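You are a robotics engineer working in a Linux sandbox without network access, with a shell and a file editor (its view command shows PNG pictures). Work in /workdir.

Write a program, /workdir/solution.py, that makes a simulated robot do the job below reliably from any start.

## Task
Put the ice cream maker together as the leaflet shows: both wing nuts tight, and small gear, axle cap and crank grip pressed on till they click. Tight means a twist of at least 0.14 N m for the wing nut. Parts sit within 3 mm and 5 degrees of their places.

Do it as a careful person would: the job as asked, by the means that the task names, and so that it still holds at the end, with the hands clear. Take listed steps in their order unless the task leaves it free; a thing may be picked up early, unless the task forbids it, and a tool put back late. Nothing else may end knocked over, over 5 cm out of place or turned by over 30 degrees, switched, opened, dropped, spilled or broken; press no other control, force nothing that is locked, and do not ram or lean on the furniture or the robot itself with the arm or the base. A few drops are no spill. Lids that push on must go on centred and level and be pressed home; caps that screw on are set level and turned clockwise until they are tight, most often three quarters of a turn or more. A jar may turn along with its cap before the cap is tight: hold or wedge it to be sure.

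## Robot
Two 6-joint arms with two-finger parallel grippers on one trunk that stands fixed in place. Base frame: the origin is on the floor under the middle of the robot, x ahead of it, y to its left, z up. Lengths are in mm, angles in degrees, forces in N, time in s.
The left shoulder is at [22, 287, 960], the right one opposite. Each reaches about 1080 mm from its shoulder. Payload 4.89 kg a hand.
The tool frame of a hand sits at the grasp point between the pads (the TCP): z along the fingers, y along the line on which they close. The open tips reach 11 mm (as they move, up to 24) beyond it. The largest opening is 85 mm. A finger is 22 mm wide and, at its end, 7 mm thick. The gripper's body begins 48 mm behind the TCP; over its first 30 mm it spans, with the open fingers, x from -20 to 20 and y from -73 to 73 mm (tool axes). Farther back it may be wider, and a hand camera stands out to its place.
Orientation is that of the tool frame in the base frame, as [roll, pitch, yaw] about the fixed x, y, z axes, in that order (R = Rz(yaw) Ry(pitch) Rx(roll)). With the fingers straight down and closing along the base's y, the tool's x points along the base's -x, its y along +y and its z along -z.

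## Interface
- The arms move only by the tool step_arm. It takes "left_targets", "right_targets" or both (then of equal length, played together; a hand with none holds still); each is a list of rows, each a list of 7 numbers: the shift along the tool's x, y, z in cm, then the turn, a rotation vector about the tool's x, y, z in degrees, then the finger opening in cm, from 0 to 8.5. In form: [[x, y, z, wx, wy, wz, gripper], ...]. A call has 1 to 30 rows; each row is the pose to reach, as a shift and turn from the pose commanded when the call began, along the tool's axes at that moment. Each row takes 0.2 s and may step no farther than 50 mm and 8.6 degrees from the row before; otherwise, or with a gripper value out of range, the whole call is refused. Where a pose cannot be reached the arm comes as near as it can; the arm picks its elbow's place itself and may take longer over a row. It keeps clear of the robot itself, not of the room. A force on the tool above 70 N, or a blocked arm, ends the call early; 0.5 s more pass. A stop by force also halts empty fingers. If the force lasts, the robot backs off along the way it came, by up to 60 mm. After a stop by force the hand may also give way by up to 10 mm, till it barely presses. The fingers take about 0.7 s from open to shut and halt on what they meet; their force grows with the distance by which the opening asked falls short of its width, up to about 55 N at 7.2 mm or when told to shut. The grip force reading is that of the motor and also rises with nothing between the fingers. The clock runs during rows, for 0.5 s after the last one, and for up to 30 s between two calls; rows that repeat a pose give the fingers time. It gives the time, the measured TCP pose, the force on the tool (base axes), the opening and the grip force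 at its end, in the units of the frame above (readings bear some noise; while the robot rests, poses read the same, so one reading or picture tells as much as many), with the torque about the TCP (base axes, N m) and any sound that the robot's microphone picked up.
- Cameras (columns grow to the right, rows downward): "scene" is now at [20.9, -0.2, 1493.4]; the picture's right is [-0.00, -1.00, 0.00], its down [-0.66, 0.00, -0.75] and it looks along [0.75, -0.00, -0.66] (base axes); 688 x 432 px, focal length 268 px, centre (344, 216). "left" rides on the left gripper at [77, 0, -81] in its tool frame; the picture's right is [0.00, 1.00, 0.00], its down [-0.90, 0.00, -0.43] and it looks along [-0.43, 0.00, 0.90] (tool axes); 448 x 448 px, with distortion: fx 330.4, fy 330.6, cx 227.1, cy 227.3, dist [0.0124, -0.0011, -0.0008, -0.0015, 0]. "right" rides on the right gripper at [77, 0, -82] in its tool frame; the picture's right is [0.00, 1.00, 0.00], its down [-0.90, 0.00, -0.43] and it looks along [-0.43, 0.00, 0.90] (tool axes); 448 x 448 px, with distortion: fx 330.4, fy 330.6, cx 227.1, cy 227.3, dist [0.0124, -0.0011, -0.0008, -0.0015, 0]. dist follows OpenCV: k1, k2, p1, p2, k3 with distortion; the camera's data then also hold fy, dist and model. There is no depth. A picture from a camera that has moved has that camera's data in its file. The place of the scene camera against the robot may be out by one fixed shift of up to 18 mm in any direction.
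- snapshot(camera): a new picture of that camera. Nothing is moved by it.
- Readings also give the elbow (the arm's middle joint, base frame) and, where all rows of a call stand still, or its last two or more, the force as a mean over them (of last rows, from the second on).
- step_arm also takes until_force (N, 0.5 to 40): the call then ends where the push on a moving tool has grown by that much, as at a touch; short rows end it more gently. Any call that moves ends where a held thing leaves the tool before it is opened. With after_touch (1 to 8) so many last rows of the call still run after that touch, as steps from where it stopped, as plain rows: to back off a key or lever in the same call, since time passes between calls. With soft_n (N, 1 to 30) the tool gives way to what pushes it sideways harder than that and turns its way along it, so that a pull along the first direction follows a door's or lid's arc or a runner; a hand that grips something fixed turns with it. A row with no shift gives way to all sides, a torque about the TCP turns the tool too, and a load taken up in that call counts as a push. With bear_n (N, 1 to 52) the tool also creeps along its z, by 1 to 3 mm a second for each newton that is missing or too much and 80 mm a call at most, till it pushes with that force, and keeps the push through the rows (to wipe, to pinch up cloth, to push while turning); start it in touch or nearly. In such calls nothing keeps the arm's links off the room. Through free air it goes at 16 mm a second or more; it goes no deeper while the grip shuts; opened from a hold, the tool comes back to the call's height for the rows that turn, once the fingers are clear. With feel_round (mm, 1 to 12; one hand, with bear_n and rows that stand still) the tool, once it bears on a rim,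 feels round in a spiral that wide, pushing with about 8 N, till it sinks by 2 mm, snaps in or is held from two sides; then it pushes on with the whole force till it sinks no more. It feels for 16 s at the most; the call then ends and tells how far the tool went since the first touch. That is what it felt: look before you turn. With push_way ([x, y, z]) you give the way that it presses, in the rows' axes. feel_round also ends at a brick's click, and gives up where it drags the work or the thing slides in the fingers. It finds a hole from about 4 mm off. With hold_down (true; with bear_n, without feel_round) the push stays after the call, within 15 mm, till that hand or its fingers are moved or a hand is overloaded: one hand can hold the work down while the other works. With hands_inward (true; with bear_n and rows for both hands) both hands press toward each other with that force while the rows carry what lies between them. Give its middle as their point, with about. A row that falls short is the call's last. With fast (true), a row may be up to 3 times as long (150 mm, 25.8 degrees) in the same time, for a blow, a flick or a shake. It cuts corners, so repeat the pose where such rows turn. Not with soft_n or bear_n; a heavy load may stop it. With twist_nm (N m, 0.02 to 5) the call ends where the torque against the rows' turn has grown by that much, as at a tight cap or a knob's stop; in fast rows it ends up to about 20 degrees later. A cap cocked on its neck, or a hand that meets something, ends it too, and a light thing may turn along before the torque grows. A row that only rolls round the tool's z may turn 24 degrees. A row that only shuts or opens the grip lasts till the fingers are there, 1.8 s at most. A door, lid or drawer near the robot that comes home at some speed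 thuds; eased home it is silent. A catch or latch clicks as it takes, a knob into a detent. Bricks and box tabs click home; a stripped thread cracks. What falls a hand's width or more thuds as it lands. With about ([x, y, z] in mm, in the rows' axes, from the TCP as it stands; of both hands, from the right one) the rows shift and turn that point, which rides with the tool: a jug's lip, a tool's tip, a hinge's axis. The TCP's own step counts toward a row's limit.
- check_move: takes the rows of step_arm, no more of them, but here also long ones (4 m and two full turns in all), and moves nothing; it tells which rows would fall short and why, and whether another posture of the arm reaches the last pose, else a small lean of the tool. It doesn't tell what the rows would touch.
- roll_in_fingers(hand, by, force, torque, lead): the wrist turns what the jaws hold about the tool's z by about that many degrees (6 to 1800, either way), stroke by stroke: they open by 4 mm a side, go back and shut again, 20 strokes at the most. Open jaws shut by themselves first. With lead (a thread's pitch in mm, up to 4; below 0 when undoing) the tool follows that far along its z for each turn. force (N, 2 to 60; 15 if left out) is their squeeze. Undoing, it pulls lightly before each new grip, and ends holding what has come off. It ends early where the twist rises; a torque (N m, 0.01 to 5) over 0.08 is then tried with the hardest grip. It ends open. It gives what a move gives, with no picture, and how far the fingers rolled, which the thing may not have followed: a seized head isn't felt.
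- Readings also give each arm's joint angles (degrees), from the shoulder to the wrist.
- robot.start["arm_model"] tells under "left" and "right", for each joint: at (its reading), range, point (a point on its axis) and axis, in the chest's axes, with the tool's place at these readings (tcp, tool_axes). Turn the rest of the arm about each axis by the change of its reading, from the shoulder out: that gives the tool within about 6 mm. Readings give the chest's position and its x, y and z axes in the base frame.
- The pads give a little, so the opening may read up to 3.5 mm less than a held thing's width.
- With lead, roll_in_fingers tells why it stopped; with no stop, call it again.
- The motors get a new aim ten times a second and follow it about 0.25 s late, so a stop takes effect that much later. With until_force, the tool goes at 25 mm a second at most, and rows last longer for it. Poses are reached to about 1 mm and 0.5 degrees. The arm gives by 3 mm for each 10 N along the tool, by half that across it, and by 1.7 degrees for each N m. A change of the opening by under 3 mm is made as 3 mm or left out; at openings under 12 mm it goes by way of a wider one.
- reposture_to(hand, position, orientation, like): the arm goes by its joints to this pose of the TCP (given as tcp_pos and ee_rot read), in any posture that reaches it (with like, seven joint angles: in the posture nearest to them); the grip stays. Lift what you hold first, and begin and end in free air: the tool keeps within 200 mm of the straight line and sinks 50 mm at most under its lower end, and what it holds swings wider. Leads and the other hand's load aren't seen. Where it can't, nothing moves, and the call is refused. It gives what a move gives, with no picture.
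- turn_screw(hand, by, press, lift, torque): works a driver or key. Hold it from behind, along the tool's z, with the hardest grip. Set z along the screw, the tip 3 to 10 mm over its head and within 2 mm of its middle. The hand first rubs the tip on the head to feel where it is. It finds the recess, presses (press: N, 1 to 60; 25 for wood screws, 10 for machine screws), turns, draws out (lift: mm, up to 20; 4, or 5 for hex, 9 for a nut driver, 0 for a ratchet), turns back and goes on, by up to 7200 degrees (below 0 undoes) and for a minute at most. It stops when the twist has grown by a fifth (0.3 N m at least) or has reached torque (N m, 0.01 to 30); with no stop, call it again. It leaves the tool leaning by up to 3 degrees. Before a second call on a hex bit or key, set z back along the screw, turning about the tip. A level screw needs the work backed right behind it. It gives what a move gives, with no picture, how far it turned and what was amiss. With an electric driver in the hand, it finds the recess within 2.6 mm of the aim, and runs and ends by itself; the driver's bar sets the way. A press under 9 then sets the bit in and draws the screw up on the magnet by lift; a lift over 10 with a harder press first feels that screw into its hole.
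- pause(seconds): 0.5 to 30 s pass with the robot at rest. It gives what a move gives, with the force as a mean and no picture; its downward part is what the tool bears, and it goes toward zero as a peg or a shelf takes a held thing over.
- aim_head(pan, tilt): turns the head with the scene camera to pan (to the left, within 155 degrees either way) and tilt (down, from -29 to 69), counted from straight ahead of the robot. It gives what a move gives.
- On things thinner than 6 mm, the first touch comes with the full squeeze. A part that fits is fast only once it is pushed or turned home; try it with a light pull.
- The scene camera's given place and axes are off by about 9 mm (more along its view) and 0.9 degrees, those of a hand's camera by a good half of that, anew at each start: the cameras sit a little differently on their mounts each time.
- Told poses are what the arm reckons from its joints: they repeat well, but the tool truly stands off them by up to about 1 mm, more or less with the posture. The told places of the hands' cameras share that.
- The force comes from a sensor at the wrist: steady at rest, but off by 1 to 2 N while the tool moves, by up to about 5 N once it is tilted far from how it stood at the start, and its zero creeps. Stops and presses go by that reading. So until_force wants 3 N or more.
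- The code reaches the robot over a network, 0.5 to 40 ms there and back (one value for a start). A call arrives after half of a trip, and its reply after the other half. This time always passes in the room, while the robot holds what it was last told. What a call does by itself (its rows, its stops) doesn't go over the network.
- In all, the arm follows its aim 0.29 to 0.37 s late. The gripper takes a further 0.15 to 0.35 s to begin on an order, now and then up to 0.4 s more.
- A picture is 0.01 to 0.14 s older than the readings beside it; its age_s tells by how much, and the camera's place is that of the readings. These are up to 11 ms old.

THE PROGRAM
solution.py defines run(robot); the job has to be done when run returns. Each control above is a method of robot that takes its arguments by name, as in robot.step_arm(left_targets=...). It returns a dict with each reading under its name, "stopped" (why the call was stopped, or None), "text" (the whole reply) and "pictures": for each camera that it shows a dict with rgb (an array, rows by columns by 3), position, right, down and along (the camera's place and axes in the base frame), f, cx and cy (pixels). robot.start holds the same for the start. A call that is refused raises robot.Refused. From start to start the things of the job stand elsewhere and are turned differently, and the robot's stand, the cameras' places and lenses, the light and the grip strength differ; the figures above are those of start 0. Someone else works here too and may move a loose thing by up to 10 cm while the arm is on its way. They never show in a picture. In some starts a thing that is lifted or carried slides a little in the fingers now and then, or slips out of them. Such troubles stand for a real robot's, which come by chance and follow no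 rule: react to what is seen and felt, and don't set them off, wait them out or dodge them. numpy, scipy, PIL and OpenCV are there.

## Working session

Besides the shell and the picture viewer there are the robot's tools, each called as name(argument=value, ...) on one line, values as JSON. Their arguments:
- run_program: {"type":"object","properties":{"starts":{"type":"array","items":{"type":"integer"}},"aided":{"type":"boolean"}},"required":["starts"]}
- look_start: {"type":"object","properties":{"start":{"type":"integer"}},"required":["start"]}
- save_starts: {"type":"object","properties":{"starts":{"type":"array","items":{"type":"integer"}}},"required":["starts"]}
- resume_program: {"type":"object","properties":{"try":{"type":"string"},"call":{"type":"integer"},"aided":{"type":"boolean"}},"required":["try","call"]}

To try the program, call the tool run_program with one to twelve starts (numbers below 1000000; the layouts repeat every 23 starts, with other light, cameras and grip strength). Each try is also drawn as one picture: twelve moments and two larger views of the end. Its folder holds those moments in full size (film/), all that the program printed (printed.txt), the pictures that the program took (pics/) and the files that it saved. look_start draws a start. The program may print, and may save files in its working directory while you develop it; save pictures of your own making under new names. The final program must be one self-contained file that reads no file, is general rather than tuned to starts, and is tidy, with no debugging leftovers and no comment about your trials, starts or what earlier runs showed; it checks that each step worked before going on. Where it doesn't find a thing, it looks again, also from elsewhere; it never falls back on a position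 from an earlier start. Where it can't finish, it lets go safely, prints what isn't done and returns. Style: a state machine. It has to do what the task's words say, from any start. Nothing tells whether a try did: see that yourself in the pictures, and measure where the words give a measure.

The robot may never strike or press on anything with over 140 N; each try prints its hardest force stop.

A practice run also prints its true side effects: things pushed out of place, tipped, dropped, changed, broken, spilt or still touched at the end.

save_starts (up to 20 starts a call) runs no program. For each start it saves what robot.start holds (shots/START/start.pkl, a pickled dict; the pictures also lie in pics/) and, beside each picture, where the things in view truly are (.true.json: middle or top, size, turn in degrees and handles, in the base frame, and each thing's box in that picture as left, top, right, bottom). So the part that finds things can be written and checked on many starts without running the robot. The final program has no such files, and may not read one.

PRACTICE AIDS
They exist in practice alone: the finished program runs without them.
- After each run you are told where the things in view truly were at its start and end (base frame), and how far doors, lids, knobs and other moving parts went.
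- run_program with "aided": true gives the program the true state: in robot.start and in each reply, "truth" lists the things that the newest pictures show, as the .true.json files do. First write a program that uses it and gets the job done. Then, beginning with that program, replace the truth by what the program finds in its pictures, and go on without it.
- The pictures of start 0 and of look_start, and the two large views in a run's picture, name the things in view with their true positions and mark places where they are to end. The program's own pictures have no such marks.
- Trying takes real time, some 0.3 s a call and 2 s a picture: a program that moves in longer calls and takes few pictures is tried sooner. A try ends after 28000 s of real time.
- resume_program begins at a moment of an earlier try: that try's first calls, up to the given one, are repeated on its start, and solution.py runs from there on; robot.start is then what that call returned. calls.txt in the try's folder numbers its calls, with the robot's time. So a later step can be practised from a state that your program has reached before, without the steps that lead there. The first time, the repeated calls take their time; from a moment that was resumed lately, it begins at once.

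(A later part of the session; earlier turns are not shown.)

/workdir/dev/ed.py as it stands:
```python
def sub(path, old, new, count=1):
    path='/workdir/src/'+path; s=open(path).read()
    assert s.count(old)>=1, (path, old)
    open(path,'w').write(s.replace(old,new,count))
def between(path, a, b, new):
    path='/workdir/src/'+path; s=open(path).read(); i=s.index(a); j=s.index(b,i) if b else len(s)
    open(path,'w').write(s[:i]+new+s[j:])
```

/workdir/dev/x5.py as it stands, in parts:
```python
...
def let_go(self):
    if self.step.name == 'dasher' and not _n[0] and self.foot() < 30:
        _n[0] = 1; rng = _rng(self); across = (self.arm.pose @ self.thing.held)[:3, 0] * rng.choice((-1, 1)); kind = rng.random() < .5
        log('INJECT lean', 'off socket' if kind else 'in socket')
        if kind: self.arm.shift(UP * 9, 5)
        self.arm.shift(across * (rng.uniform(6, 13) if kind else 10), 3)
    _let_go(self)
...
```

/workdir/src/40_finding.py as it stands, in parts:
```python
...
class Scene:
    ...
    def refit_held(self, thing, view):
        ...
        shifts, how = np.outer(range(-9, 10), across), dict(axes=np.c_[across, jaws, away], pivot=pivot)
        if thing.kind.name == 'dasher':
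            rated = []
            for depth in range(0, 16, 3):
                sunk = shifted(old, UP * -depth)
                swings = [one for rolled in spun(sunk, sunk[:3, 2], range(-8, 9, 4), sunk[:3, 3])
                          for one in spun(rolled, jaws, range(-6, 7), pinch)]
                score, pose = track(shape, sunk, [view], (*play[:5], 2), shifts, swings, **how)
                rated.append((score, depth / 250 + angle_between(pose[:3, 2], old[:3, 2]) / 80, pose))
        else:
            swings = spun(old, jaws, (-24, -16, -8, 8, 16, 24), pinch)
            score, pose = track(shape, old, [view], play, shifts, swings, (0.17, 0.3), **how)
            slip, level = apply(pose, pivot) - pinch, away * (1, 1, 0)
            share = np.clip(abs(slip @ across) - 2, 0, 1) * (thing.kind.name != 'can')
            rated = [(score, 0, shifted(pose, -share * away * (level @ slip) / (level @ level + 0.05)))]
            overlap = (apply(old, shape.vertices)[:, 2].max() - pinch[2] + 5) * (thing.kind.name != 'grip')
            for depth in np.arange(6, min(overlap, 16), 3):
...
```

run_program(starts=[322,301,302,305,307,309,321,315,303,311,313,318], aided=true)

```text
start 322: the program ran to its end; ended at 1525 s after 555 calls; force stops 0; side effects: none; picture: runs/057_start322/film.png
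truly, at the start (base frame, mm): cream can middle [835.0, 101.0, 798.0], turned 164.0 degrees; dasher middle [725.0, 120.0, 820.0], turned -90.0 degrees; can cover middle [903.0, 271.0, 770.0], turned 144.0 degrees; gear bridge middle [934.0, -296.0, 781.0], turned -104.0 degrees; flanged bush middle [807.0, 339.0, 767.0], turned -130.0 degrees; wheel spacer middle [760.0, 231.0, 763.0], turned -123.0 degrees; crank wheel middle [730.0, -208.0, 774.0], turned 116.0 degrees; wing nut middle [963.0, 86.0, 757.0], turned -134.0 degrees; wing nut middle [671.0, 358.0, 766.0], turned 107.0 degrees; small gear middle [776.0, -403.0, 764.0], turned -1.0 degrees; axle cap middle [676.0, -308.0, 767.0], turned -26.0 degrees; crank grip middle [729.0, -387.0, 770.0], turned -90.0 degrees; ice cream maker work board middle [790.0, -50.0, 774.0], turned -90.0 degrees; ice cream maker tub middle [840.0, -50.0, 824.0], turned -90.0 degrees
truly, at the end (base frame, mm): cream can middle [841.0, -50.0, 810.0], turned -150.0 degrees; dasher middle [841.0, -50.0, 835.0], turned 90.0 degrees; can cover middle [903.0, 271.0, 770.0], turned 144.0 degrees; gear bridge middle [934.0, -296.0, 781.0], turned -104.0 degrees; flanged bush middle [807.0, 339.0, 767.0], turned -130.0 degrees; wheel spacer middle [760.0, 231.0, 763.0], turned -123.0 degrees; crank wheel middle [730.0, -208.0, 774.0], turned 116.0 degrees; wing nut middle [974.0, -363.0, 757.0], turned 180.0 degrees; small gear middle [776.0, -403.0, 764.0], turned -1.0 degrees; axle cap middle [676.0, -308.0, 767.0], turned -26.0 degrees; crank grip middle [729.0, -387.0, 770.0], turned -90.0 degrees
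truly, parts that move: kitchen scale tare button slides from 0 (shut) to 2 (open) mm: -0 at the start, -0 to -0 on the way, -0 at the end
Setback (dasher): the part is out of place
Setback (left wing nut): test drop
Setback (left wing nut): something is missing
Setback (left wing nut): something is missing
Setback (left wing nut): something is missing
Setback (left wing nut): something is missing
Setback (left wing nut): something is missing
Setback (right wing nut): test drop
Setback (right wing nut): something is missing
Setback (right wing nut): the part is not where it was
The ice cream maker is put together.

start 301: the program ran to its end; ended at 848 s after 320 calls; force stops 0; side effects: none; picture: runs/057_start301/film.png
truly, at the start (base frame, mm): cream can middle [920.0, 70.0, 798.0], turned -90.0 degrees; dasher middle [775.0, 70.0, 820.0], turned -90.0 degrees; can cover middle [920.0, 190.0, 770.0], turned -90.0 degrees; gear bridge middle [931.0, -354.0, 786.0], turned 103.0 degrees; flanged bush middle [897.0, 278.0, 767.0], turned -171.0 degrees; wheel spacer middle [800.0, 315.0, 763.0], turned 24.0 degrees; crank wheel middle [765.0, -280.0, 774.0], turned -90.0 degrees; wing nut middle [730.0, 109.0, 766.0], turned -151.0 degrees; wing nut middle [664.0, 291.0, 756.0], turned 34.0 degrees; small gear middle [812.0, -361.0, 764.0], turned -62.0 degrees; axle cap middle [730.0, -385.0, 767.0], turned -90.0 degrees; crank grip middle [760.0, -455.0, 777.0], turned -90.0 degrees; ice cream maker work board middle [840.0, -100.0, 774.0], turned -90.0 degrees
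truly, at the end (base frame, mm): cream can middle [891.0, -100.0, 810.0], turned -88.0 degrees; dasher middle [891.0, -100.0, 835.0], turned -87.0 degrees; can cover middle [920.0, 190.0, 770.0], turned -90.0 degrees; gear bridge middle [931.0, -354.0, 786.0], turned 103.0 degrees; flanged bush middle [897.0, 278.0, 767.0], turned -171.0 degrees; wheel spacer middle [800.0, 315.0, 763.0], turned 24.0 degrees; crank wheel middle [765.0, -280.0, 774.0], turned -90.0 degrees; wing nut middle [846.0, -447.0, 768.0], turned 0.0 degrees; wing nut middle [763.0, -33.0, 765.0], turned -162.0 degrees; small gear middle [812.0, -361.0, 764.0], turned -62.0 degrees; axle cap middle [730.0, -385.0, 767.0], turned -90.0 degrees; crank grip middle [760.0, -455.0, 777.0], turned -90.0 degrees
truly, parts that move: kitchen scale tare button slides from 0 (shut) to 2 (open) mm: -0 at the start, -0 to -0 on the way, -0 at the end
Setback (cream can): the part has slipped out of the hand
Setback (left wing nut): test drop
Setback (right wing nut): test drop
Setback (right wing nut): the part has slipped out of the hand
The ice cream maker is put together.

start 302: the program ran to its end; ended at 502 s after 215 calls; force stops 0; side effects: none; picture: runs/057_start302/film.png
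truly, at the start (base frame, mm): cream can middle [920.0, 120.0, 798.0], turned -90.0 degrees; dasher middle [775.0, 120.0, 820.0], turned -90.0 degrees; can cover middle [920.0, 240.0, 770.0], turned -90.0 degrees; gear bridge middle [947.0, -342.0, 782.0], turned -152.0 degrees; flanged bush middle [812.0, 394.0, 761.0], turned 2.0 degrees; crank wheel middle [751.0, -245.0, 774.0], turned 61.0 degrees; wing nut middle [739.0, 96.0, 766.0], turned -25.0 degrees; wing nut middle [680.0, 163.0, 759.0], turned 117.0 degrees; small gear middle [888.0, -433.0, 764.0], turned -129.0 degrees; axle cap middle [730.0, -335.0, 767.0], turned -90.0 degrees; crank grip middle [764.0, -394.0, 770.0], turned -54.0 degrees
truly, at the end (base frame, mm): cream can middle [891.0, -50.0, 810.0], turned -29.0 degrees; dasher middle [891.0, -50.0, 835.0], turned -88.0 degrees; can cover middle [920.0, 240.0, 770.0], turned -90.0 degrees; gear bridge middle [947.0, -342.0, 782.0], turned -152.0 degrees; wheel spacer middle [897.0, 345.0, 763.0], turned 112.0 degrees; crank wheel middle [751.0, -245.0, 774.0], turned 61.0 degrees; wing nut middle [705.0, 204.0, 768.0], turned -64.0 degrees; wing nut middle [711.0, -278.0, 768.0], turned -36.0 degrees; small gear middle [888.0, -433.0, 764.0], turned -129.0 degrees; crank grip middle [768.0, -391.0, 770.0], turned 24.0 degrees
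truly, parts that move: salad spinner crank turns from 0 (shut) to 360 (open) degrees: 0 at the start, 0 to 0 on the way, 0 at the end; kitchen scale tare button slides from 0 (shut) to 2 (open) mm: -0 at the start, -0 to -0 on the way, -0 at the end
Setback (cream can): the part has moved
Setback (cream can): the part is not where it was
Setback (left wing nut): test drop
Setback (right wing nut): test drop
The ice cream maker is put together.

start 305: the program ran to its end; ended at 521 s after 216 calls; force stops 0; side effects: none; picture: runs/057_start305/film.png
truly, at the start (base frame, mm): cream can middle [891.0, 204.0, 798.0], turned -166.0 degrees; dasher middle [775.0, 220.0, 820.0], turned -90.0 degrees; can cover middle [916.0, 435.0, 770.0], turned -130.0 degrees; gear bridge middle [911.0, -180.0, 786.0], turned -90.0 degrees; flanged bush middle [905.0, 318.0, 767.0], turned -40.0 degrees; wheel spacer middle [815.0, 415.0, 763.0], turned 12.0 degrees; crank wheel middle [793.0, -104.0, 774.0], turned -16.0 degrees; wing nut middle [964.0, 335.0, 766.0], turned -177.0 degrees; wing nut middle [679.0, 408.0, 757.0], turned -96.0 degrees; small gear middle [841.0, -326.0, 764.0], turned -1.0 degrees; axle cap middle [710.0, -273.0, 767.0], turned -19.0 degrees; crank grip middle [781.0, -202.0, 770.0], turned 18.0 degrees
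truly, at the end (base frame, mm): cream can middle [890.0, 50.0, 810.0], turned -130.0 degrees; dasher middle [889.0, 50.0, 835.0], turned 89.0 degrees; can cover middle [916.0, 435.0, 770.0], turned -130.0 degrees; gear bridge middle [912.0, -180.0, 786.0], turned -90.0 degrees; flanged bush middle [905.0, 318.0, 767.0], turned -40.0 degrees; wheel spacer middle [815.0, 415.0, 763.0], turned 12.0 degrees; crank wheel middle [793.0, -104.0, 774.0], turned -16.0 degrees; wing nut middle [781.0, -281.0, 768.0], turned 24.0 degrees; small gear middle [841.0, -326.0, 764.0], turned -1.0 degrees; axle cap middle [710.0, -273.0, 767.0], turned -19.0 degrees; crank grip middle [783.0, -207.0, 770.0], turned -60.0 degrees
Setback (dasher): the part is out of place
Setback (left wing nut): test drop
Setback (right wing nut): test drop
The ice cream maker is put together.

start 307: the program ran to its end; ended at 604 s after 238 calls; force stops 0; side effects: none; picture: runs/057_start307/film.png
truly, at the start (base frame, mm): cream can middle [964.0, 231.0, 798.0], turned 69.0 degrees; dasher middle [775.0, 220.0, 820.0], turned -90.0 degrees; can cover middle [827.0, 473.0, 769.0], turned 179.0 degrees; gear bridge middle [952.0, -245.0, 781.0], turned -163.0 degrees; flanged bush middle [887.0, 338.0, 767.0], turned -13.0 degrees; wheel spacer middle [931.0, 379.0, 763.0], turned 44.0 degrees; crank wheel middle [738.0, -1.0, 774.0], turned 121.0 degrees; wing nut middle [826.0, 204.0, 766.0], turned -111.0 degrees; wing nut middle [681.0, 417.0, 758.0], turned -80.0 degrees; small gear middle [887.0, -332.0, 764.0], turned 109.0 degrees; axle cap middle [714.0, -216.0, 767.0], turned -14.0 degrees; crank grip middle [771.0, -268.0, 770.0], turned -46.0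 degrees; ice cream maker work board middle [840.0, 50.0, 774.0], turned -90.0 degrees; ice cream maker tub middle [890.0, 50.0, 824.0], turned -90.0 degrees
truly, at the end (base frame, mm): cream can middle [890.0, 50.0, 810.0], turned 68.0 degrees; dasher middle [889.0, 50.0, 835.0], turned 90.0 degrees; can cover middle [827.0, 473.0, 769.0], turned 179.0 degrees; gear bridge middle [952.0, -245.0, 781.0], turned -163.0 degrees; flanged bush middle [887.0, 338.0, 767.0], turned -13.0 degrees; wheel spacer middle [931.0, 379.0, 763.0], turned 44.0 degrees; crank wheel middle [738.0, -1.0, 774.0], turned 121.0 degrees; wing nut middle [722.0, 359.0, 768.0], turned -26.0 degrees; wing nut middle [777.0, -126.0, 768.0], turned 28.0 degrees; small gear middle [887.0, -332.0, 764.0], turned 109.0 degrees; axle cap middle [714.0, -216.0, 767.0], turned -14.0 degrees; crank grip middle [775.0, -265.0, 770.0], turned 32.0 degrees
Setback (dasher): the part is out of place
Setback (left wing nut): test drop
Setback (right wing nut): test drop
The ice cream maker is put together.

start 309: the program ran to its end; ended at 544 s after 216 calls; force stops 0; side effects: none; picture: runs/057_start309/film.png
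truly, at the start (base frame, mm): cream can middle [932.0, 305.0, 798.0], turned -83.0 degrees; dasher middle [725.0, 270.0, 820.0], turned -90.0 degrees; can cover middle [852.0, 484.0, 770.0], turned -10.0 degrees; gear bridge middle [887.0, -142.0, 786.0], turned -25.0 degrees; flanged bush middle [867.0, 394.0, 767.0], turned -61.0 degrees; wheel spacer middle [756.0, 476.0, 763.0], turned -176.0 degrees; crank wheel middle [694.0, -38.0, 774.0], turned -105.0 degrees; wing nut middle [950.0, 393.0, 757.0], turned -17.0 degrees; wing nut middle [651.0, 443.0, 766.0], turned 83.0 degrees; small gear middle [840.0, -271.0, 764.0], turned -18.0 degrees; axle cap middle [666.0, -124.0, 767.0], turned -35.0 degrees; crank grip middle [709.0, -221.0, 770.0], turned -94.0 degrees; ice cream maker tub middle [840.0, 100.0, 824.0], turned -90.0 degrees; ice cream maker work board middle [790.0, 100.0, 774.0], turned -90.0 degrees; kitchen scale middle [1000.0, -505.0, 769.0], turned -90.0 degrees
truly, at the end (base frame, mm): cream can middle [840.0, 99.0, 810.0], turned -80.0 degrees; dasher middle [841.0, 100.0, 835.0], turned 89.0 degrees; can cover middle [852.0, 484.0, 770.0], turned -10.0 degrees; gear bridge middle [887.0, -142.0, 786.0], turned -25.0 degrees; wheel spacer middle [756.0, 476.0, 763.0], turned -176.0 degrees; crank wheel middle [694.0, -38.0, 774.0], turned -105.0 degrees; wing nut middle [669.0, 118.0, 768.0], turned 13.0 degrees; small gear middle [840.0, -271.0, 764.0], turned -18.0 degrees; crank grip middle [714.0, -222.0, 770.0], turned -16.0 degrees
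Setback (dasher): the part is out of place
Setback (left wing nut): test drop
Setback (right wing nut): test drop
The ice cream maker is put together.

start 321: the program ran to its end; ended at 602 s after 245 calls; force stops 0; side effects: none; picture: runs/057_start321/film.png
truly, at the start (base frame, mm): cream can middle [870.0, 270.0, 798.0], turned -90.0 degrees; dasher middle [725.0, 270.0, 820.0], turned -90.0 degrees; can cover middle [865.0, 424.0, 770.0], turned -70.0 degrees; gear bridge middle [802.0, -219.0, 785.0], turned 54.0 degrees; flanged bush middle [760.0, 469.0, 767.0], turned -5.0 degrees; wheel spacer middle [857.0, 507.0, 763.0], turned 82.0 degrees; crank wheel middle [749.0, -51.0, 774.0], turned 2.0 degrees; wing nut middle [699.0, 411.0, 766.0], turned 86.0 degrees; wing nut middle [621.0, 337.0, 756.0], turned -73.0 degrees; small gear middle [744.0, -190.0, 764.0], turned -89.0 degrees; axle cap middle [668.0, -158.0, 767.0], turned -157.0 degrees; crank grip middle [731.0, 26.0, 770.0], turned -158.0 degrees; ice cream maker work board middle [790.0, 100.0, 774.0], turned -90.0 degrees; ice cream maker tub middle [840.0, 100.0, 824.0], turned -90.0 degrees
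truly, at the end (base frame, mm): cream can middle [841.0, 99.0, 810.0], turned -74.0 degrees; dasher middle [840.0, 99.0, 835.0], turned 90.0 degrees; can cover middle [865.0, 424.0, 770.0], turned -70.0 degrees; gear bridge middle [802.0, -219.0, 785.0], turned 54.0 degrees; flanged bush middle [760.0, 469.0, 767.0], turned -5.0 degrees; crank wheel middle [749.0, -51.0, 774.0], turned 2.0 degrees; wing nut middle [974.0, 329.0, 759.0], turned 178.0 degrees; small gear middle [744.0, -190.0, 764.0], turned -89.0 degrees; crank grip middle [733.0, 21.0, 770.0], turned -80.0 degrees
Setback (dasher): the part is out of place
Setback (left wing nut): test drop
Setback (right wing nut): test drop
The ice cream maker is put together.

start 315: the program ran to its end; ended at 686 s after 280 calls; force stops 0; side effects: none; picture: runs/057_start315/film.png
truly, at the start (base frame, mm): cream can middle [926.0, 116.0, 798.0], turned 75.0 degrees; dasher middle [725.0, 120.0, 820.0], turned -90.0 degrees; can cover middle [898.0, 232.0, 770.0], turned 96.0 degrees; gear bridge middle [863.0, -388.0, 783.0], turned 129.0 degrees; flanged bush middle [792.0, 217.0, 767.0], turned -180.0 degrees; wheel spacer middle [878.0, 313.0, 763.0], turned 66.0 degrees; crank wheel middle [764.0, -200.0, 774.0], turned 163.0 degrees; wing nut middle [760.0, 89.0, 766.0], turned 76.0 degrees; wing nut middle [648.0, 341.0, 766.0], turned -179.0 degrees; small gear middle [784.0, -418.0, 764.0], turned -26.0 degrees; axle cap middle [680.0, -335.0, 767.0], turned -90.0 degrees; crank grip middle [727.0, -340.0, 770.0], turned -124.0 degrees; ice cream maker work board middle [790.0, -50.0, 774.0], turned -90.0 degrees; ice cream maker tub middle [840.0, -50.0, 824.0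], turned -90.0 degrees
truly, at the end (base frame, mm): cream can middle [839.0, -50.0, 810.0], turned 66.0 degrees; dasher middle [840.0, -50.0, 835.0], turned -90.0 degrees; can cover middle [898.0, 232.0, 770.0], turned 96.0 degrees; gear bridge middle [863.0, -388.0, 783.0], turned 129.0 degrees; flanged bush middle [792.0, 217.0, 767.0], turned -180.0 degrees; wheel spacer middle [878.0, 313.0, 763.0], turned 66.0 degrees; crank wheel middle [764.0, -200.0, 774.0], turned 163.0 degrees; wing nut middle [720.0, 290.0, 768.0], turned -46.0 degrees; wing nut middle [669.0, -414.0, 768.0], turned 157.0 degrees; small gear middle [784.0, -418.0, 764.0], turned -26.0 degrees; axle cap middle [680.0, -335.0, 767.0], turned -90.0 degrees; crank grip middle [731.0, -343.0, 770.0], turned -46.0 degrees
truly, parts that move: kitchen scale tare button slides from 0 (shut) to 2 (open) mm: -0 at the start, -0 to -0 on the way, -0 at the end
Setback (dasher): the part is out of place
Setback (left wing nut): test drop
Setback (left wing nut): the part has slipped out of the hand
Setback (right wing nut): test drop
The ice cream maker is put together.

start 303: the program ran to its end; ended at 770 s after 297 calls; force stops 0; side effects: none; picture: runs/057_start303/film.png
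truly, at the start (base frame, mm): cream can middle [837.0, 172.0, 798.0], turned 26.0 degrees; dasher middle [725.0, 170.0, 820.0], turned -90.0 degrees; can cover middle [870.0, 290.0, 770.0], turned -90.0 degrees; gear bridge middle [861.0, -230.0, 786.0], turned -90.0 degrees; flanged bush middle [791.0, 411.0, 767.0], turned 78.0 degrees; crank wheel middle [715.0, -180.0, 774.0], turned -90.0 degrees; wing nut middle [728.0, 88.0, 766.0], turned -145.0 degrees; wing nut middle [644.0, 173.0, 768.0], turned -49.0 degrees; small gear middle [833.0, -382.0, 764.0], turned -162.0 degrees; axle cap middle [680.0, -285.0, 767.0], turned -90.0 degrees; crank grip middle [700.0, -330.0, 770.0], turned 176.0 degrees
truly, at the end (base frame, mm): cream can middle [840.0, 0.0, 810.0], turned 81.0 degrees; dasher middle [840.0, 0.0, 835.0], turned -89.0 degrees; can cover middle [870.0, 290.0, 770.0], turned -90.0 degrees; gear bridge middle [861.0, -230.0, 786.0], turned -90.0 degrees; flanged bush middle [791.0, 411.0, 767.0], turned 78.0 degrees; crank wheel middle [715.0, -180.0, 774.0], turned -90.0 degrees; wing nut middle [756.0, -279.0, 768.0], turned 28.0 degrees; small gear middle [833.0, -382.0, 764.0], turned -162.0 degrees; axle cap middle [680.0, -285.0, 767.0], turned -90.0 degrees; crank grip middle [700.0, -334.0, 770.0], turned -106.0 degrees
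truly, parts that move: kitchen scale tare button slides from 0 (shut) to 2 (open) mm: -0 at the start, -0 to -0 on the way, -0 at the end
Setback (dasher): the part is out of place
Setback (left wing nut): test drop
Setback (right wing nut): test drop
The ice cream maker is put together.

start 311: the program ran to its end; ended at 625 s after 255 calls; force stops 0; side effects: none; picture: runs/057_start311/film.png
truly, at the start (base frame, mm): cream can middle [920.0, 170.0, 798.0], turned -90.0 degrees; dasher middle [775.0, 170.0, 820.0], turned -90.0 degrees; can cover middle [920.0, 290.0, 770.0], turned -90.0 degrees; gear bridge middle [916.0, -319.0, 783.0], turned -116.0 degrees; flanged bush middle [894.0, 395.0, 767.0], turned -12.0 degrees; wheel spacer middle [823.0, 394.0, 763.0], turned 37.0 degrees; crank wheel middle [730.0, -130.0, 774.0], turned -133.0 degrees; wing nut middle [723.0, 260.0, 766.0], turned 165.0 degrees; small gear middle [811.0, -303.0, 764.0], turned 149.0 degrees; axle cap middle [711.0, -231.0, 767.0], turned -133.0 degrees; crank grip middle [760.0, -355.0, 777.0], turned -90.0 degrees; ice cream maker work board middle [840.0, 0.0, 774.0], turned -90.0 degrees; ice cream maker tub middle [890.0, 0.0, 824.0], turned -90.0 degrees
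truly, at the end (base frame, mm): cream can middle [890.0, -1.0, 810.0], turned -71.0 degrees; dasher middle [890.0, -1.0, 835.0], turned -90.0 degrees; can cover middle [920.0, 290.0, 770.0], turned -90.0 degrees; gear bridge middle [916.0, -319.0, 783.0], turned -116.0 degrees; flanged bush middle [894.0, 395.0, 767.0], turned -12.0 degrees; wheel spacer middle [823.0, 394.0, 763.0], turned 37.0 degrees; crank wheel middle [730.0, -130.0, 774.0], turned -133.0 degrees; wing nut middle [1033.0, -253.0, 757.0], turned -111.0 degrees; wing nut middle [706.0, 85.0, 768.0], turned 110.0 degrees; small gear middle [811.0, -303.0, 764.0], turned 149.0 degrees; axle cap middle [711.0, -231.0, 767.0], turned -133.0 degrees; crank grip middle [760.0, -355.0, 777.0], turned -90.0 degrees
truly, parts that move: kitchen scale tare button slides from 0 (shut) to 2 (open) mm: -0 at the start, -0 to -0 on the way, -0 at the end
Setback (dasher): the part is out of place
Setback (left wing nut): test drop
Setback (right wing nut): test drop
The ice cream maker is put together.

start 313: the program ran to its end; ended at 802 s after 296 calls; force stops 0; side effects: none; picture: runs/057_start313/film.png
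truly, at the start (base frame, mm): cream can middle [870.0, 270.0, 798.0], turned -90.0 degrees; dasher middle [725.0, 270.0, 820.0], turned -90.0 degrees; can cover middle [846.0, 401.0, 770.0], turned 92.0 degrees; gear bridge middle [896.0, -142.0, 786.0], turned -76.0 degrees; flanged bush middle [835.0, 478.0, 767.0], turned 86.0 degrees; wheel spacer middle [759.0, 417.0, 763.0], turned 139.0 degrees; crank wheel middle [688.0, -155.0, 774.0], turned 114.0 degrees; wing nut middle [729.0, 344.0, 766.0], turned 71.0 degrees; wing nut middle [628.0, 328.0, 760.0], turned 144.0 degrees; small gear middle [778.0, -266.0, 764.0], turned -33.0 degrees; axle cap middle [736.0, 155.0, 767.0], turned -20.0 degrees; crank grip middle [710.0, -255.0, 777.0], turned -90.0 degrees; ice cream maker work board middle [790.0, 100.0, 774.0], turned -90.0 degrees; ice cream maker tub middle [840.0, 100.0, 824.0], turned -90.0 degrees
truly, at the end (base frame, mm): cream can middle [840.0, 100.0, 810.0], turned -65.0 degrees; dasher middle [840.0, 100.0, 835.0], turned 90.0 degrees; can cover middle [846.0, 401.0, 770.0], turned 92.0 degrees; gear bridge middle [896.0, -142.0, 786.0], turned -76.0 degrees; flanged bush middle [835.0, 478.0, 767.0], turned 86.0 degrees; wheel spacer middle [759.0, 417.0, 763.0], turned 139.0 degrees; crank wheel middle [688.0, -155.0, 774.0], turned 114.0 degrees; wing nut middle [700.0, 79.0, 768.0], turned -34.0 degrees; wing nut middle [975.0, 438.0, 759.0], turned 148.0 degrees; small gear middle [778.0, -266.0, 764.0], turned -33.0 degrees; axle cap middle [736.0, 155.0, 767.0], turned -20.0 degrees; crank grip middle [710.0, -255.0, 777.0], turned -90.0 degrees
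truly, parts that move: kitchen scale tare button slides from 0 (shut) to 2 (open) mm: -0 at the start, -0 to -0 on the way, -0 at the end
Setback (dasher): the part is out of place
Setback (left wing nut): the part has slipped out of the hand
Setback (left wing nut): test drop
Setback (left wing nut): the part has slipped out of the hand
Setback (right wing nut): test drop
The ice cream maker is put together.

start 318: the program ran to its end; ended at 463 s after 198 calls; force stops 0; side effects: none; picture: runs/057_start318/film.png
truly, at the start (base frame, mm): cream can middle [841.0, 171.0, 798.0], turned 7.0 degrees; dasher middle [725.0, 170.0, 820.0], turned -90.0 degrees; can cover middle [794.0, 397.0, 770.0], turned 106.0 degrees; gear bridge middle [867.0, -203.0, 786.0], turned -110.0 degrees; flanged bush middle [873.0, 274.0, 767.0], turned 81.0 degrees; wheel spacer middle [713.0, 395.0, 763.0], turned -3.0 degrees; crank wheel middle [682.0, -222.0, 774.0], turned -40.0 degrees; wing nut middle [688.0, 303.0, 766.0], turned -8.0 degrees; wing nut middle [658.0, 399.0, 766.0], turned -132.0 degrees; small gear middle [812.0, -346.0, 764.0], turned -169.0 degrees; axle cap middle [668.0, -317.0, 767.0], turned -145.0 degrees; crank grip middle [726.0, -110.0, 770.0], turned -90.0 degrees; ice cream maker work board middle [790.0, 0.0, 774.0], turned -90.0 degrees; ice cream maker tub middle [840.0, 0.0, 824.0], turned -90.0 degrees
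truly, at the end (base frame, mm): cream can middle [840.0, 1.0, 810.0], turned 47.0 degrees; dasher middle [840.0, 0.0, 835.0], turned -91.0 degrees; can cover middle [794.0, 397.0, 770.0], turned 106.0 degrees; gear bridge middle [867.0, -203.0, 786.0], turned -110.0 degrees; flanged bush middle [873.0, 274.0, 767.0], turned 81.0 degrees; wheel spacer middle [713.0, 395.0, 763.0], turned -3.0 degrees; crank wheel middle [682.0, -222.0, 774.0], turned -39.0 degrees; wing nut middle [655.0, 5.0, 768.0], turned -19.0 degrees; wing nut middle [975.0, -240.0, 759.0], turned 145.0 degrees; small gear middle [812.0, -346.0, 764.0], turned -169.0 degrees; axle cap middle [668.0, -317.0, 767.0], turned -145.0 degrees; crank grip middle [731.0, -110.0, 770.0], turned -12.0 degrees
truly, parts that move: salad spinner crank turns from 0 (shut) to 360 (open) degrees: 0 at the start, 0 to 0 on the way, 0 at the end; kitchen scale tare button slides from 0 (shut) to 2 (open) mm: -0 at the start, -0 to -0 on the way, -0 at the end
Setback (dasher): the part is out of place
Setback (left wing nut): test drop
Setback (right wing nut): test drop
The ice cream maker is put together.
```

```bash
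cd /workdir; grep -n -v "^    \.\|^    track\|^machine\|^board\|^== \(choose\|recover\|plan\)" runs/057_start322/log.txt | sed -n '/INJECT drop/,$p' | cut -c1-250 | awk '!/offer/ || $4>0.5' | head -90; V="10.0 32.0 34.0 33 28.0 26.0 16.0 12.0 14.0" python3 dev/picks.py "wing nut" '057*' | cut -c1-170
```

```text
217:INJECT drop 0 [943. 131. 759.]
221:!! TROUBLE Trouble('test drop') 
226:== seek left wing nut call 142 time 304.1
230:  offer nut 0.68 0.47 [951.  98. 757.] [959.  102.2 757.3] tilt 72.6 yaw 9.9 #37
232:  offer nut 0.58 0.38 [935.  92. 766.] [943.8  95.5 758. ] tilt 62.0 yaw 56.6 #39
235:  offer nut 0.69 0.48 [957.  92. 757.] [959.3 101.8 757. ] tilt 69.3 yaw 10.0 #42
236:  offer nut 0.77 0.53 [973.  84. 762.] [971.6  80.2 756.9] tilt 91.6 yaw -138.4 #43
237:  offer nut 0.62 0.41 [975. 102. 758.] [972.8  97.4 760.8] tilt 110.5 yaw -61.1 #44
238:  offer nut 0.58 0.38 [939.  90. 762.] [943.7  95.8 758.2] tilt 64.1 yaw 56.1 #45
239:  offer nut 0.59 0.35 [953.  74. 761.] [956.4  77.7 756.8] tilt 90.7 yaw 156.4 #46
240:  offer nut 0.68 0.47 [951.  98. 757.] [959.  102.2 757.3] tilt 72.6 yaw 9.9 #47
242:  offer nut 0.58 0.38 [935.  92. 766.] [943.8  95.5 758. ] tilt 62.0 yaw 56.6 #49
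245:  offer nut 0.69 0.48 [957.  92. 757.] [959.3 101.8 757. ] tilt 69.3 yaw 10.0 #52
246:  offer nut 0.77 0.53 [973.  84. 762.] [971.6  80.2 756.9] tilt 91.6 yaw -138.4 #53
247:  offer nut 0.62 0.41 [975. 102. 758.] [972.8  97.4 760.8] tilt 110.5 yaw -61.1 #54
248:  offer nut 0.58 0.38 [939.  90. 762.] [943.7  95.8 758.2] tilt 64.1 yaw 56.1 #55
249:  offer nut 0.59 0.35 [953.  74. 761.] [956.4  77.7 756.8] tilt 90.7 yaw 156.4 #56
250:== survey left wing nut call 148 time 312.0
267:  offer nut 0.77 0.48 [946.  94. 757.] [955.8 103.  759. ] tilt 77.3 yaw 13.3 #57
268:  offer nut 0.61 0.36 [934.  82. 766.] [946.3  87.9 753.9] tilt 37.6 yaw 88.2 #58
270:  offer nut 0.77 0.48 [960. 108. 757.] [955.9 103.2 758.9] tilt 77.9 yaw 12.6 #60
273:  offer nut 0.77 0.48 [950.  90. 757.] [956.  103.1 758.9] tilt 77.8 yaw 12.3 #63
274:  offer nut 0.78 0.5 [968.  94. 765.] [957.4 102.9 758.7] tilt 78.2 yaw 10.1 #64
275:  offer nut 0.57 0.39 [804. 338. 776.] [801.2 330.8 766.9] tilt 104.8 yaw 175.3 #65
276:  offer nut 0.58 0.34 [934.  84. 766.] [945.5  94.7 758.4] tilt 48.0 yaw 13.7 #66
277:  offer nut 0.77 0.48 [946.  94. 757.] [955.8 103.  759. ] tilt 77.3 yaw 13.3 #67
278:  offer nut 0.61 0.36 [934.  82. 766.] [946.3  87.9 753.9] tilt 37.6 yaw 88.2 #68
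280:  offer nut 0.77 0.48 [960. 108. 757.] [955.9 103.2 758.9] tilt 77.9 yaw 12.6 #70
283:  offer nut 0.77 0.48 [950.  90. 757.] [956.  103.1 758.9] tilt 77.8 yaw 12.3 #73
284:  offer nut 0.78 0.5 [968.  94. 765.] [957.4 102.9 758.7] tilt 78.2 yaw 10.1 #74
285:  offer nut 0.57 0.39 [804. 338. 776.] [801.2 330.8 766.9] tilt 104.8 yaw 175.3 #75
286:  offer nut 0.58 0.34 [934.  84. 766.] [945.5  94.7 758.4] tilt 48.0 yaw 13.7 #76
287:!! TROUBLE Trouble('something is missing') 
290:== seek left wing nut call 177 time 380.4
295:  offer nut 0.61 0.34 [949.  98. 757.] [949.5  98.2 756.9] tilt 90.5 yaw 52.2 #77
297:  offer nut 0.56 0.32 [965. 108. 757.] [957.6 105.4 756.4] tilt 88.6 yaw 11.0 #79
299:  offer nut 0.59 0.38 [937.  84. 762.] [944.3  92.  754.7] tilt 53.4 yaw 68.0 #81
300:  offer nut 0.74 0.51 [953.  92. 757.] [960.1 101.8 756.7] tilt 73.6 yaw 10.5 #82
301:  offer nut 0.74 0.51 [969.  90. 767.] [960.1 101.8 756.7] tilt 73.6 yaw 10.6 #83
302:  offer nut 0.74 0.5 [963. 108. 757.] [960.1 101.7 756.6] tilt 73.4 yaw 11.0 #84
303:  offer nut 0.71 0.49 [961.  74. 761.] [971.9  81.  757. ] tilt 87.8 yaw -134.6 #85
304:  offer nut 0.6 0.4 [983.  98. 757.] [973.2  97.3 760.7] tilt 109.1 yaw -64.1 #86
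305:  offer nut 0.61 0.34 [949.  98. 757.] [949.5  98.2 756.9] tilt 90.5 yaw 52.2 #87
307:  offer nut 0.56 0.32 [965. 108. 757.] [957.6 105.4 756.4] tilt 88.6 yaw 11.0 #89
309:  offer nut 0.59 0.38 [937.  84. 762.] [944.3  92.  754.7] tilt 53.4 yaw 68.0 #91
310:  offer nut 0.74 0.51 [953.  92. 757.] [960.1 101.8 756.7] tilt 73.6 yaw 10.5 #92
311:  offer nut 0.74 0.51 [969.  90. 767.] [960.1 101.8 756.7] tilt 73.6 yaw 10.6 #93
312:  offer nut 0.74 0.5 [963. 108. 757.] [960.1 101.7 756.6] tilt 73.4 yaw 11.0 #94
313:  offer nut 0.71 0.49 [961.  74. 761.] [971.9  81.  757. ] tilt 87.8 yaw -134.6 #95
314:  offer nut 0.6 0.4 [983.  98. 757.] [973.2  97.3 760.7] tilt 109.1 yaw -64.1 #96
315:== survey left wing nut call 184 time 423.0
332:  offer nut 0.69 0.46 [950.  98. 757.] [958.8 102.  756.8] tilt 69.5 yaw 10.9 #97
338:  offer nut 0.7 0.47 [956.  92. 757.] [959.2 102.  757. ] tilt 68.2 yaw 9.9 #103
339:  offer nut 0.67 0.44 [970.  86. 768.] [971.5  81.  757. ] tilt 88.7 yaw -134.9 #104
340:  offer nut 0.54 0.36 [ 774. -384.  770.] [ 766.4 -391.   757. ] tilt 53.1 yaw 24.1 #105
341:  offer nut 0.69 0.46 [950.  98. 757.] [958.8 102.  756.8] tilt 69.5 yaw 10.9 #106
347:  offer nut 0.7 0.47 [956.  92. 757.] [959.2 102.  757. ] tilt 68.2 yaw 9.9 #112
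348:  offer nut 0.67 0.44 [970.  86. 768.] [971.5  81.  757. ] tilt 88.7 yaw -134.9 #113
349:  offer nut 0.54 0.36 [ 774. -384.  770.] [ 766.4 -391.   757. ] tilt 53.1 yaw 24.1 #114
350:!! TROUBLE Trouble('something is missing') 
353:== seek left wing nut call 213 time 491.6
358:  offer nut 0.77 0.51 [949.  98. 757.] [960.2 101.7 756.7] tilt 72.7 yaw 9.7 #115
360:  offer nut 0.62 0.37 [935.  88. 766.] [945.1  94.9 755. ] tilt 55.6 yaw 57.6 #117
361:  offer nut 0.62 0.38 [965. 108. 757.] [959.  102.6 754.2] tilt 79.7 yaw 6.6 #118
363:  offer nut 0.79 0.52 [955.  92. 757.] [960.2 101.6 756.4] tilt 71.4 yaw 10.6 #120
364:  offer nut 0.75 0.52 [969.  86. 768.] [971.9  80.9 757.2] tilt 91.6 yaw -135.4 #121
365:  offer nut 0.64 0.4 [973. 102. 759.] [973.2  97.  760. ] tilt 107.7 yaw -62.8 #122
366:  offer nut 0.61 0.39 [937.  90. 764.] [946.9  92.9 753.7] tilt 47.5 yaw 66.6 #123
367:  offer nut 0.75 0.52 [975.  72. 757.] [971.9  80.9 757.2] tilt 90.2 yaw -135.2 #124
368:  offer nut 0.77 0.51 [949.  98. 757.] [960.2 101.7 756.7] tilt 72.7 yaw 9.7 #125
370:  offer nut 0.62 0.37 [935.  88. 766.] [945.1  94.9 755. ] tilt 55.6 yaw 57.6 #127
371:  offer nut 0.62 0.38 [965. 108. 757.] [959.  102.6 754.2] tilt 79.7 yaw 6.6 #128
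373:  offer nut 0.79 0.52 [955.  92. 757.] [960.2 101.6 756.4] tilt 71.4 yaw 10.6 #130
374:  offer nut 0.75 0.52 [969.  86. 768.] [971.9  80.9 757.2] tilt 91.6 yaw -135.4 #131
375:  offer nut 0.64 0.4 [973. 102. 759.] [973.2  97.  760. ] tilt 107.7 yaw -62.8 #132
376:  offer nut 0.61 0.39 [937.  90. 764.] [946.9  92.9 753.7] tilt 47.5 yaw 66.6 #133
377:  offer nut 0.75 0.52 [975.  72. 757.] [971.9  80.9 757.2] tilt 90.2 yaw -135.2 #134
378:== survey left wing nut call 220 time 534.2
395:  offer nut 0.73 0.5 [950.  98. 757.] [957.8 103.7 759.2] tilt 84.5 yaw 9.5 #135
398:  offer nut 0.65 0.4 [934.  92. 766.] [946.1  91.1 754.4] tilt 37.7 yaw 121.0 #138
400:  offer nut 0.73 0.5 [954.  92. 757.] [958.  103.7 759. ] tilt 84.6 yaw 9.6 #140
401:  offer nut 0.59 0.39 [ 772. -402.  776.] [ 778.2 -406.2  763. ] tilt 94.5 yaw -144.8 #141
402:  offer nut 0.68 0.46 [966.  84. 770.] [970.7  80.9 757.9] tilt 92.2 yaw -139.0 #142
403:  offer nut 0.73 0.51 [970. 102. 761.] [971.8  80.7 756.7] tilt 90.2 yaw -139.2 #143
404:  offer nut 0.73 0.5 [950.  98. 757.] [957.8 103.7 759.2] tilt 84.5 yaw 9.5 #144
407:  offer nut 0.65 0.4 [934.  92. 766.] [946.1  91.1 754.4] tilt 37.7 yaw 121.0 #147
409:  offer nut 0.73 0.5 [954.  92. 757.] [958.  103.7 759. ] tilt 84.6 yaw 9.6 #149
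410:  offer nut 0.59 0.39 [ 772. -402.  776.] [ 778.2 -406.2  763. ] tilt 94.5 yaw -144.8 #150
411:  offer nut 0.68 0.46 [966.  84. 770.] [970.7  80.9 757.9] tilt 92.2 yaw -139.0 #151
412:  offer nut 0.73 0.51 [970. 102. 761.] [971.8  80.7 756.7] tilt 90.2 yaw -139.2 #152
('10.0', 75) 1 bad 0
      ok 057_start322 569 [959.9, 93.2, 759.5] 33 49.12 [9.3, 9.3] 18.93
('10.0', 90) 5 bad 0
      ok 057_start302 191 [741.4, 96.0, 766.4] -18 12.0 [9.2, 9.2] 14.33
      ok 057_start305 247 [965.7, 335.0, 766.6] 18 12.0 [9.7, 9.7] 13.42
      ok 057_start309 174 [949.4, 392.5, 757.2] -21 0.0 [9.1, 9.1] 15.5
      ok 057_start322 593 [706.9, 7.0, 766.1] -18 0.0 [9.3, 9.3] 14.4
      ok 057_start322 657 [965.7, 86.4, 757.0] 18 48.0 [9.9, 9.9] 17.07
('12.0', 90) 1 bad 0
      ok 057_start301 243 [955.1, -205.9, 765.5] 19 26.67 [9.2, 9.2] 18.41
('18.0', 90) 1 bad 0
('34.0', 0) 1 bad 0
      ok 057_start301 452 [754.6, -156.4, 768.7] -2 48.0 [33.1, 33.1] 10.02
('34.0', 120) 12 bad 1
      ok 057_start301 308 [663.4, 292.3, 755.8] 1 48.0 [33.1, 33.1] 15.46
      ok 057_start301 381 [730.6, -121.9, 765.2] 1 0.0 [33.1, 33.1] 16.16
      ok 057_start303 275 [675.1, 256.9, 764.7] -0 0.0 [33.2, 33.2] 15.53
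      ok 057_start303 377 [682.9, -24.0, 764.1] -1 0.0 [33.2, 33.2] 15.98
      ok 057_start303 402 [761.2, -265.0, 764.3] -2 0.0 [33.2, 33.2] 16.41
      ok 057_start307 320 [753.4, 334.4, 765.2] 1 0.0 [33.3, 33.3] 17.15
      ok 057_start313 219 [776.6, 227.3, 764.9] -1 0.0 [33.2, 33.2] 15.8
      ok 057_start313 309 [656.6, 111.0, 764.9] 2 0.0 [33.2, 33.2] 16.46
      carry:the part has slipped out of th 057_start313 336 [718.0, -17.0, 765.0] -6 0.0 [33.2, 33.2] 15.7
      ok 057_start313 379 [769.8, 222.9, 764.9] 2 12.0 [33.2, 33.2] 18.63
      ok 057_start321 240 [666.8, 288.4, 764.9] -1 0.0 [33.2, 33.2] 15.85
      ok 057_start321 299 [621.1, 337.2, 755.9] 0 0.0 [33.2, 33.2] 16.45
('34.0', 150) 1 bad 0
      ok 057_start307 253 [681.1, 417.4, 758.3] -1 0.0 [33.3, 33.3] 17.25
('9.2', 90) 31 bad 3
```

```bash
cd /workdir && for r in runs/057_*; do echo -n "${r:5}: "; awk '/^== .* dasher/{d=1} /^== .* wing nut/{d=0} d' $r/log.txt | grep -E "^(held|peck|seated|INJECT|check|  push)" | sed -E 's/^held ([0-9.]+) moved \[ *([-0-9.]+) +([-0-9.]+) +([-0-9.]+) *\].*/h\1(\2,\3,\4)/; s/^peck ([0-9]+).*foot ([0-9.]+).*/p\2/; s/^  push.*foot ([0-9.]+).*/u\1/; s/^seated ([0-9.]+).*/S\1/; s/^check ([0-9.]+).*tilt ([0-9.]+).*/C\1 t\2/; s/INJECT lean/INJ/' | tr '\n' ' ' | cut -c1-420; echo; done; V="9.2" python3 dev/picks.py "wing nut" '057*' | grep -v " ok " | cut -c1-150
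```

```text
057_start301: h0.44(0.02,0.16,0.01) h0.43(0.05,0.07,-0.01) p25.89 h0.55(-0.25,0.17,-2.92) p13.62 S13.62 INJ in socket C0.5 t0.37 

057_start302: h0.31(-0.56,0.19,0.09) h0.3(0.01,0.1,0.) p26.95 h0.42(-0.04,0.22,0.02) p14.82 S14.82 INJ in socket C0.45 t0.61 

057_start303: h0.33(0.2,-0.02,-0.05) h0.34(0.14,0.12,-0.05) p26.09 h0.48(-0.04,0.01,0.01) p15.56 S15.56 INJ in socket C0.6 t12.06 h0.32(0.39,-0.11,-0.12) h0.32(0.2,-0.12,-0.06) p26.34 h0.51(-0.3,0.03,-2.92) p12.79 S12.89 C0.56 t0.4 

057_start305: h0.35(-0.45,0.04,0.11) h0.35(0.05,0.04,-0.01) p26.14 h0.52(-0.09,0.14,0.02) p15.53 S15.53 INJ off socket C0.6 t14.59 h0.4(-0.33,-0.01,-0.24) h0.48(-0.37,-0.12,-0.25) p26.34 h0.51(-0.2,0.08,-0.16) p15.96 S15.96 C0.58 t0.63 

057_start307: h0.42(0.,0.15,-0.01) h0.46(0.23,-0.18,-0.03) p26.01 h0.54(-0.28,0.05,0.04) p15.19 S15.19 INJ off socket C0.63 t1.67 h0.48(0.06,0.14,-0.01) h0.48(-0.06,0.01,0.01) p26.03 h0.57(-0.19,0.14,0.02) p15.02 S15.02 C0.68 t0.16 

057_start309: h0.32(-0.31,-0.25,0.1) h0.32(-0.21,-0.09,0.06) p25.58 h0.53(0.37,0.1,-0.1) p15.13 S15.13 INJ in socket C0.53 t11.51 h0.33(-0.29,-0.12,0.08) h0.34(0.17,0.07,-0.05) p26.13 h0.52(0.11,-0.16,-0.02) p15.1 S15.1 C0.54 t0.65 

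057_start311: h0.38(0.1,-0.39,-0.01) h0.39(0.33,-0.14,-0.05) p25.82 h0.45(0.14,-0.46,-0.02) p16.54 S16.54 INJ off socket C0.48 t22.58 h0.41(0.33,-0.71,0.06) h0.44(0.16,-0.05,0.03) p25.59 h0.39(-0.03,-0.41,-3.01) p14.33 S14.33 C0.47 t0.85 

057_start313: h0.43(0.02,0.39,-0.04) h0.44(-0.37,0.07,0.1) p25.89 h0.58(0.36,0.09,-0.11) p14.24 S14.24 INJ off socket C0.45 t1.44 h0.6(5.5,-1.55,-7.95) h0.59(-0.14,0.01,-0.1) h0.63(-0.1,-0.08,-0.05) p25.86 h0.61(0.04,0.07,0.01) p14.95 S14.95 C0.66 t0.32 

057_start315: h0.35(-0.4,-0.51,0.09) h0.38(-0.09,0.22,0.01) p25.7 h0.49(0.1,-0.31,-0.) p15.04 S15.04 INJ off socket C0.53 t21.7 h0.31(-0.12,-0.17,0.02) h0.34(0.12,-0.14,-0.02) p26.14 h0.4(0.21,-0.01,-0.03) p13.46 S12.97 C0.52 t0.31 

057_start318: h0.38(0.22,0.12,-0.07) h0.42(0.2,-0.1,-0.05) p25.29 h0.5(0.2,0.05,-0.06) p15.82 S15.82 INJ off socket C0.46 t22.47 h0.29(-0.38,-0.12,0.07) h0.27(-0.09,-0.16,0.03) p26.17 h0.43(-0.09,-0.19,0.03) p10.91 S10.72 C0.58 t0.38 

057_start321: h0.28(-0.29,-0.13,0.09) h0.3(-0.06,0.03,0.02) p26.02 h0.43(0.05,-0.28,0.01) p15.01 S15.01 INJ in socket C0.48 t12.27 h0.38(0.05,-0.01,0.04) h0.49(-0.13,0.02,-0.11) p26.11 h0.42(0.22,0.04,0.18) p15.88 S15.88 C0.5 t0.48 

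057_start322: h0.34(0.15,-0.2,-0.02) h0.36(-0.04,0.06,0.) p26.08 h0.53(0.08,-0.13,-0.01) p15.85 S15.85 INJ in socket C0.59 t11.32 h0.24(-0.13,-0.24,0.01) h0.25(0.17,-0.13,-0.03) p27.22 h0.38(-0.03,-0.14,-0.) p15.49 S15.49 C0.4 t0.27 

('10.0', 75) 1 bad 0
('10.0', 90) 5 bad 0
('12.0', 90) 1 bad 0
('18.0', 90) 1 bad 0
('34.0', 0) 1 bad 0
('34.0', 120) 12 bad 1
('34.0', 150) 1 bad 0
('9.2', 90) 31 bad 3
      carry:the part has slipped out of th 057_start301 407 [754.8, -29.9, 765.8] -19 16.75 [9.2, 9.2] 8.88
      carry:the part has slipped out of th 057_start313 179 [729.3, 346.1, 766.0] -17 22.08 [9.2, 9.2] 12.85
      carry:the part has slipped out of th 057_start315 271 [961.8, 142.6, 756.9] -15 15.25 [9.1, 9.1] 10.4
```

```bash
cd /workdir && python3 - <<'EOF'
exec(open('/workdir/dev/ed.py').read())
sub('40_finding.py','depth / 250 + angle_between','depth / 150 + angle_between')
EOF
cp dev/keep/final_053.py solution.py; cat dev/t_drop.py; cat dev/98_stress.py
```

```text
"""t_drop.py SEED N: plans for parts dropped at random places."""
exec(open('/workdir/dev/ns.py').read()); exec(open('/workdir/dev/data.py').read())
cv2.setNumThreads(1)
class R: start=pickle.load(open('/workdir/shots/0/start.pkl','rb'))
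L=Link(R); arms=[Arm(L,h) for h in('left','right')]
def case(seed):
    rng=np.random.default_rng(seed); i,k=int(rng.integers(23)),seed%12
    board,poses=pickle.load(open(RUNS[i]+'/scene.pkl','rb')); scene=Scene(board)
    for t,p in zip(scene.things,poses): t.pose=p
    if scene.tub.pose[0,0]<0: scene.tub.pose=scene.tub.pose@frame(rotation=turn(UP,180))
    for st in STEPS[:k+1]:
        th=[t for t in scene.things if t.kind.name==st.name and not t.step][0]
        if st is not STEPS[k]: th.pose=scene.tub.pose@frame(st.seat); th.step=st
    rel=scene.relief(th); p0=th.middle; th.lose(p0)
    for _ in range(500):
        spot=p0+rng.uniform(0,.8)*(scene.tub.pose[:3,3]-p0)+rng.normal(0,45,3); rests=th.kind.rests
        rot=turn(UP,rng.uniform(0,360))@rests[rng.integers(len(rests))]; pose=resting(th.shape,rot,spot,0)
        h=rel.under(apply(pose,th.skin))
        if np.ptp(h)<1 and h.max()<761 and -180<spot[0]-board[0,3]<205 and abs(spot[1]-board[1,3])<480: break
    th.pose=shifted(pose,UP*h.max()); seat=scene.tub.pose@frame(st.seat)@frame(UP*st.proud)
    goals=alike(seat,0 if st.name=='nut' else th.kind.period); lift=max(HOVER,st.gates[0][1]+8)-st.seat[2]-st.proud+15
    return i,st,th,scene,goals,lift
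if __name__=='__main__':
  for seed in range(int(sys.argv[1]),int(sys.argv[1])+int(sys.argv[2])):
    i,st,th,scene,goals,lift=case(seed); t0=time.time(); hop=plan_hop(Space(scene.relief(th),scene.board,scene.leaflet),arms,th,goals,lift)
    print(seed,i,st.name,'price %.1f'%hop.price,'w',hop.width,'abs',th.middle.round(),'rel',(th.middle-scene.tub.pose[:3,3])[:2].round(),'tilt %.0f'%tilt_of(th.pose),'%.0fs'%(time.time()-t0),flush=True)
MOST_SETBACKS = 9  #DEV
_go, _rng = Crew.go, []  #DEV
def go(self, arm, goal, opening):  #DEV
    if not _rng: _rng.append(np.random.default_rng(int(abs(self.scene.board[:2, 3]).sum() * 1000)))  #DEV
    load = [t for t in self.scene.things if t.held is not None]  #DEV
    if load and gap(arm.aim, goal)[0] > 60 and _rng[0].random() < 0.33:  #DEV
        way = sum(self.route(arm, goal, arm.width), []) + [goal]; k = _rng[0].integers(1, len(way) + 1)  #DEV
        arm.follow(way[:k]); arm.grip(arm.width + 12); arm.grip(0); log('INJECT', load[0].kind.name, k, len(way), (arm.pose @ load[0].held - self.scene.tub.pose)[:3, 3])  #DEV
        raise Trouble('test drop')  #DEV
    _go(self, arm, goal, opening)  #DEV
Crew.go = go  #DEV
```

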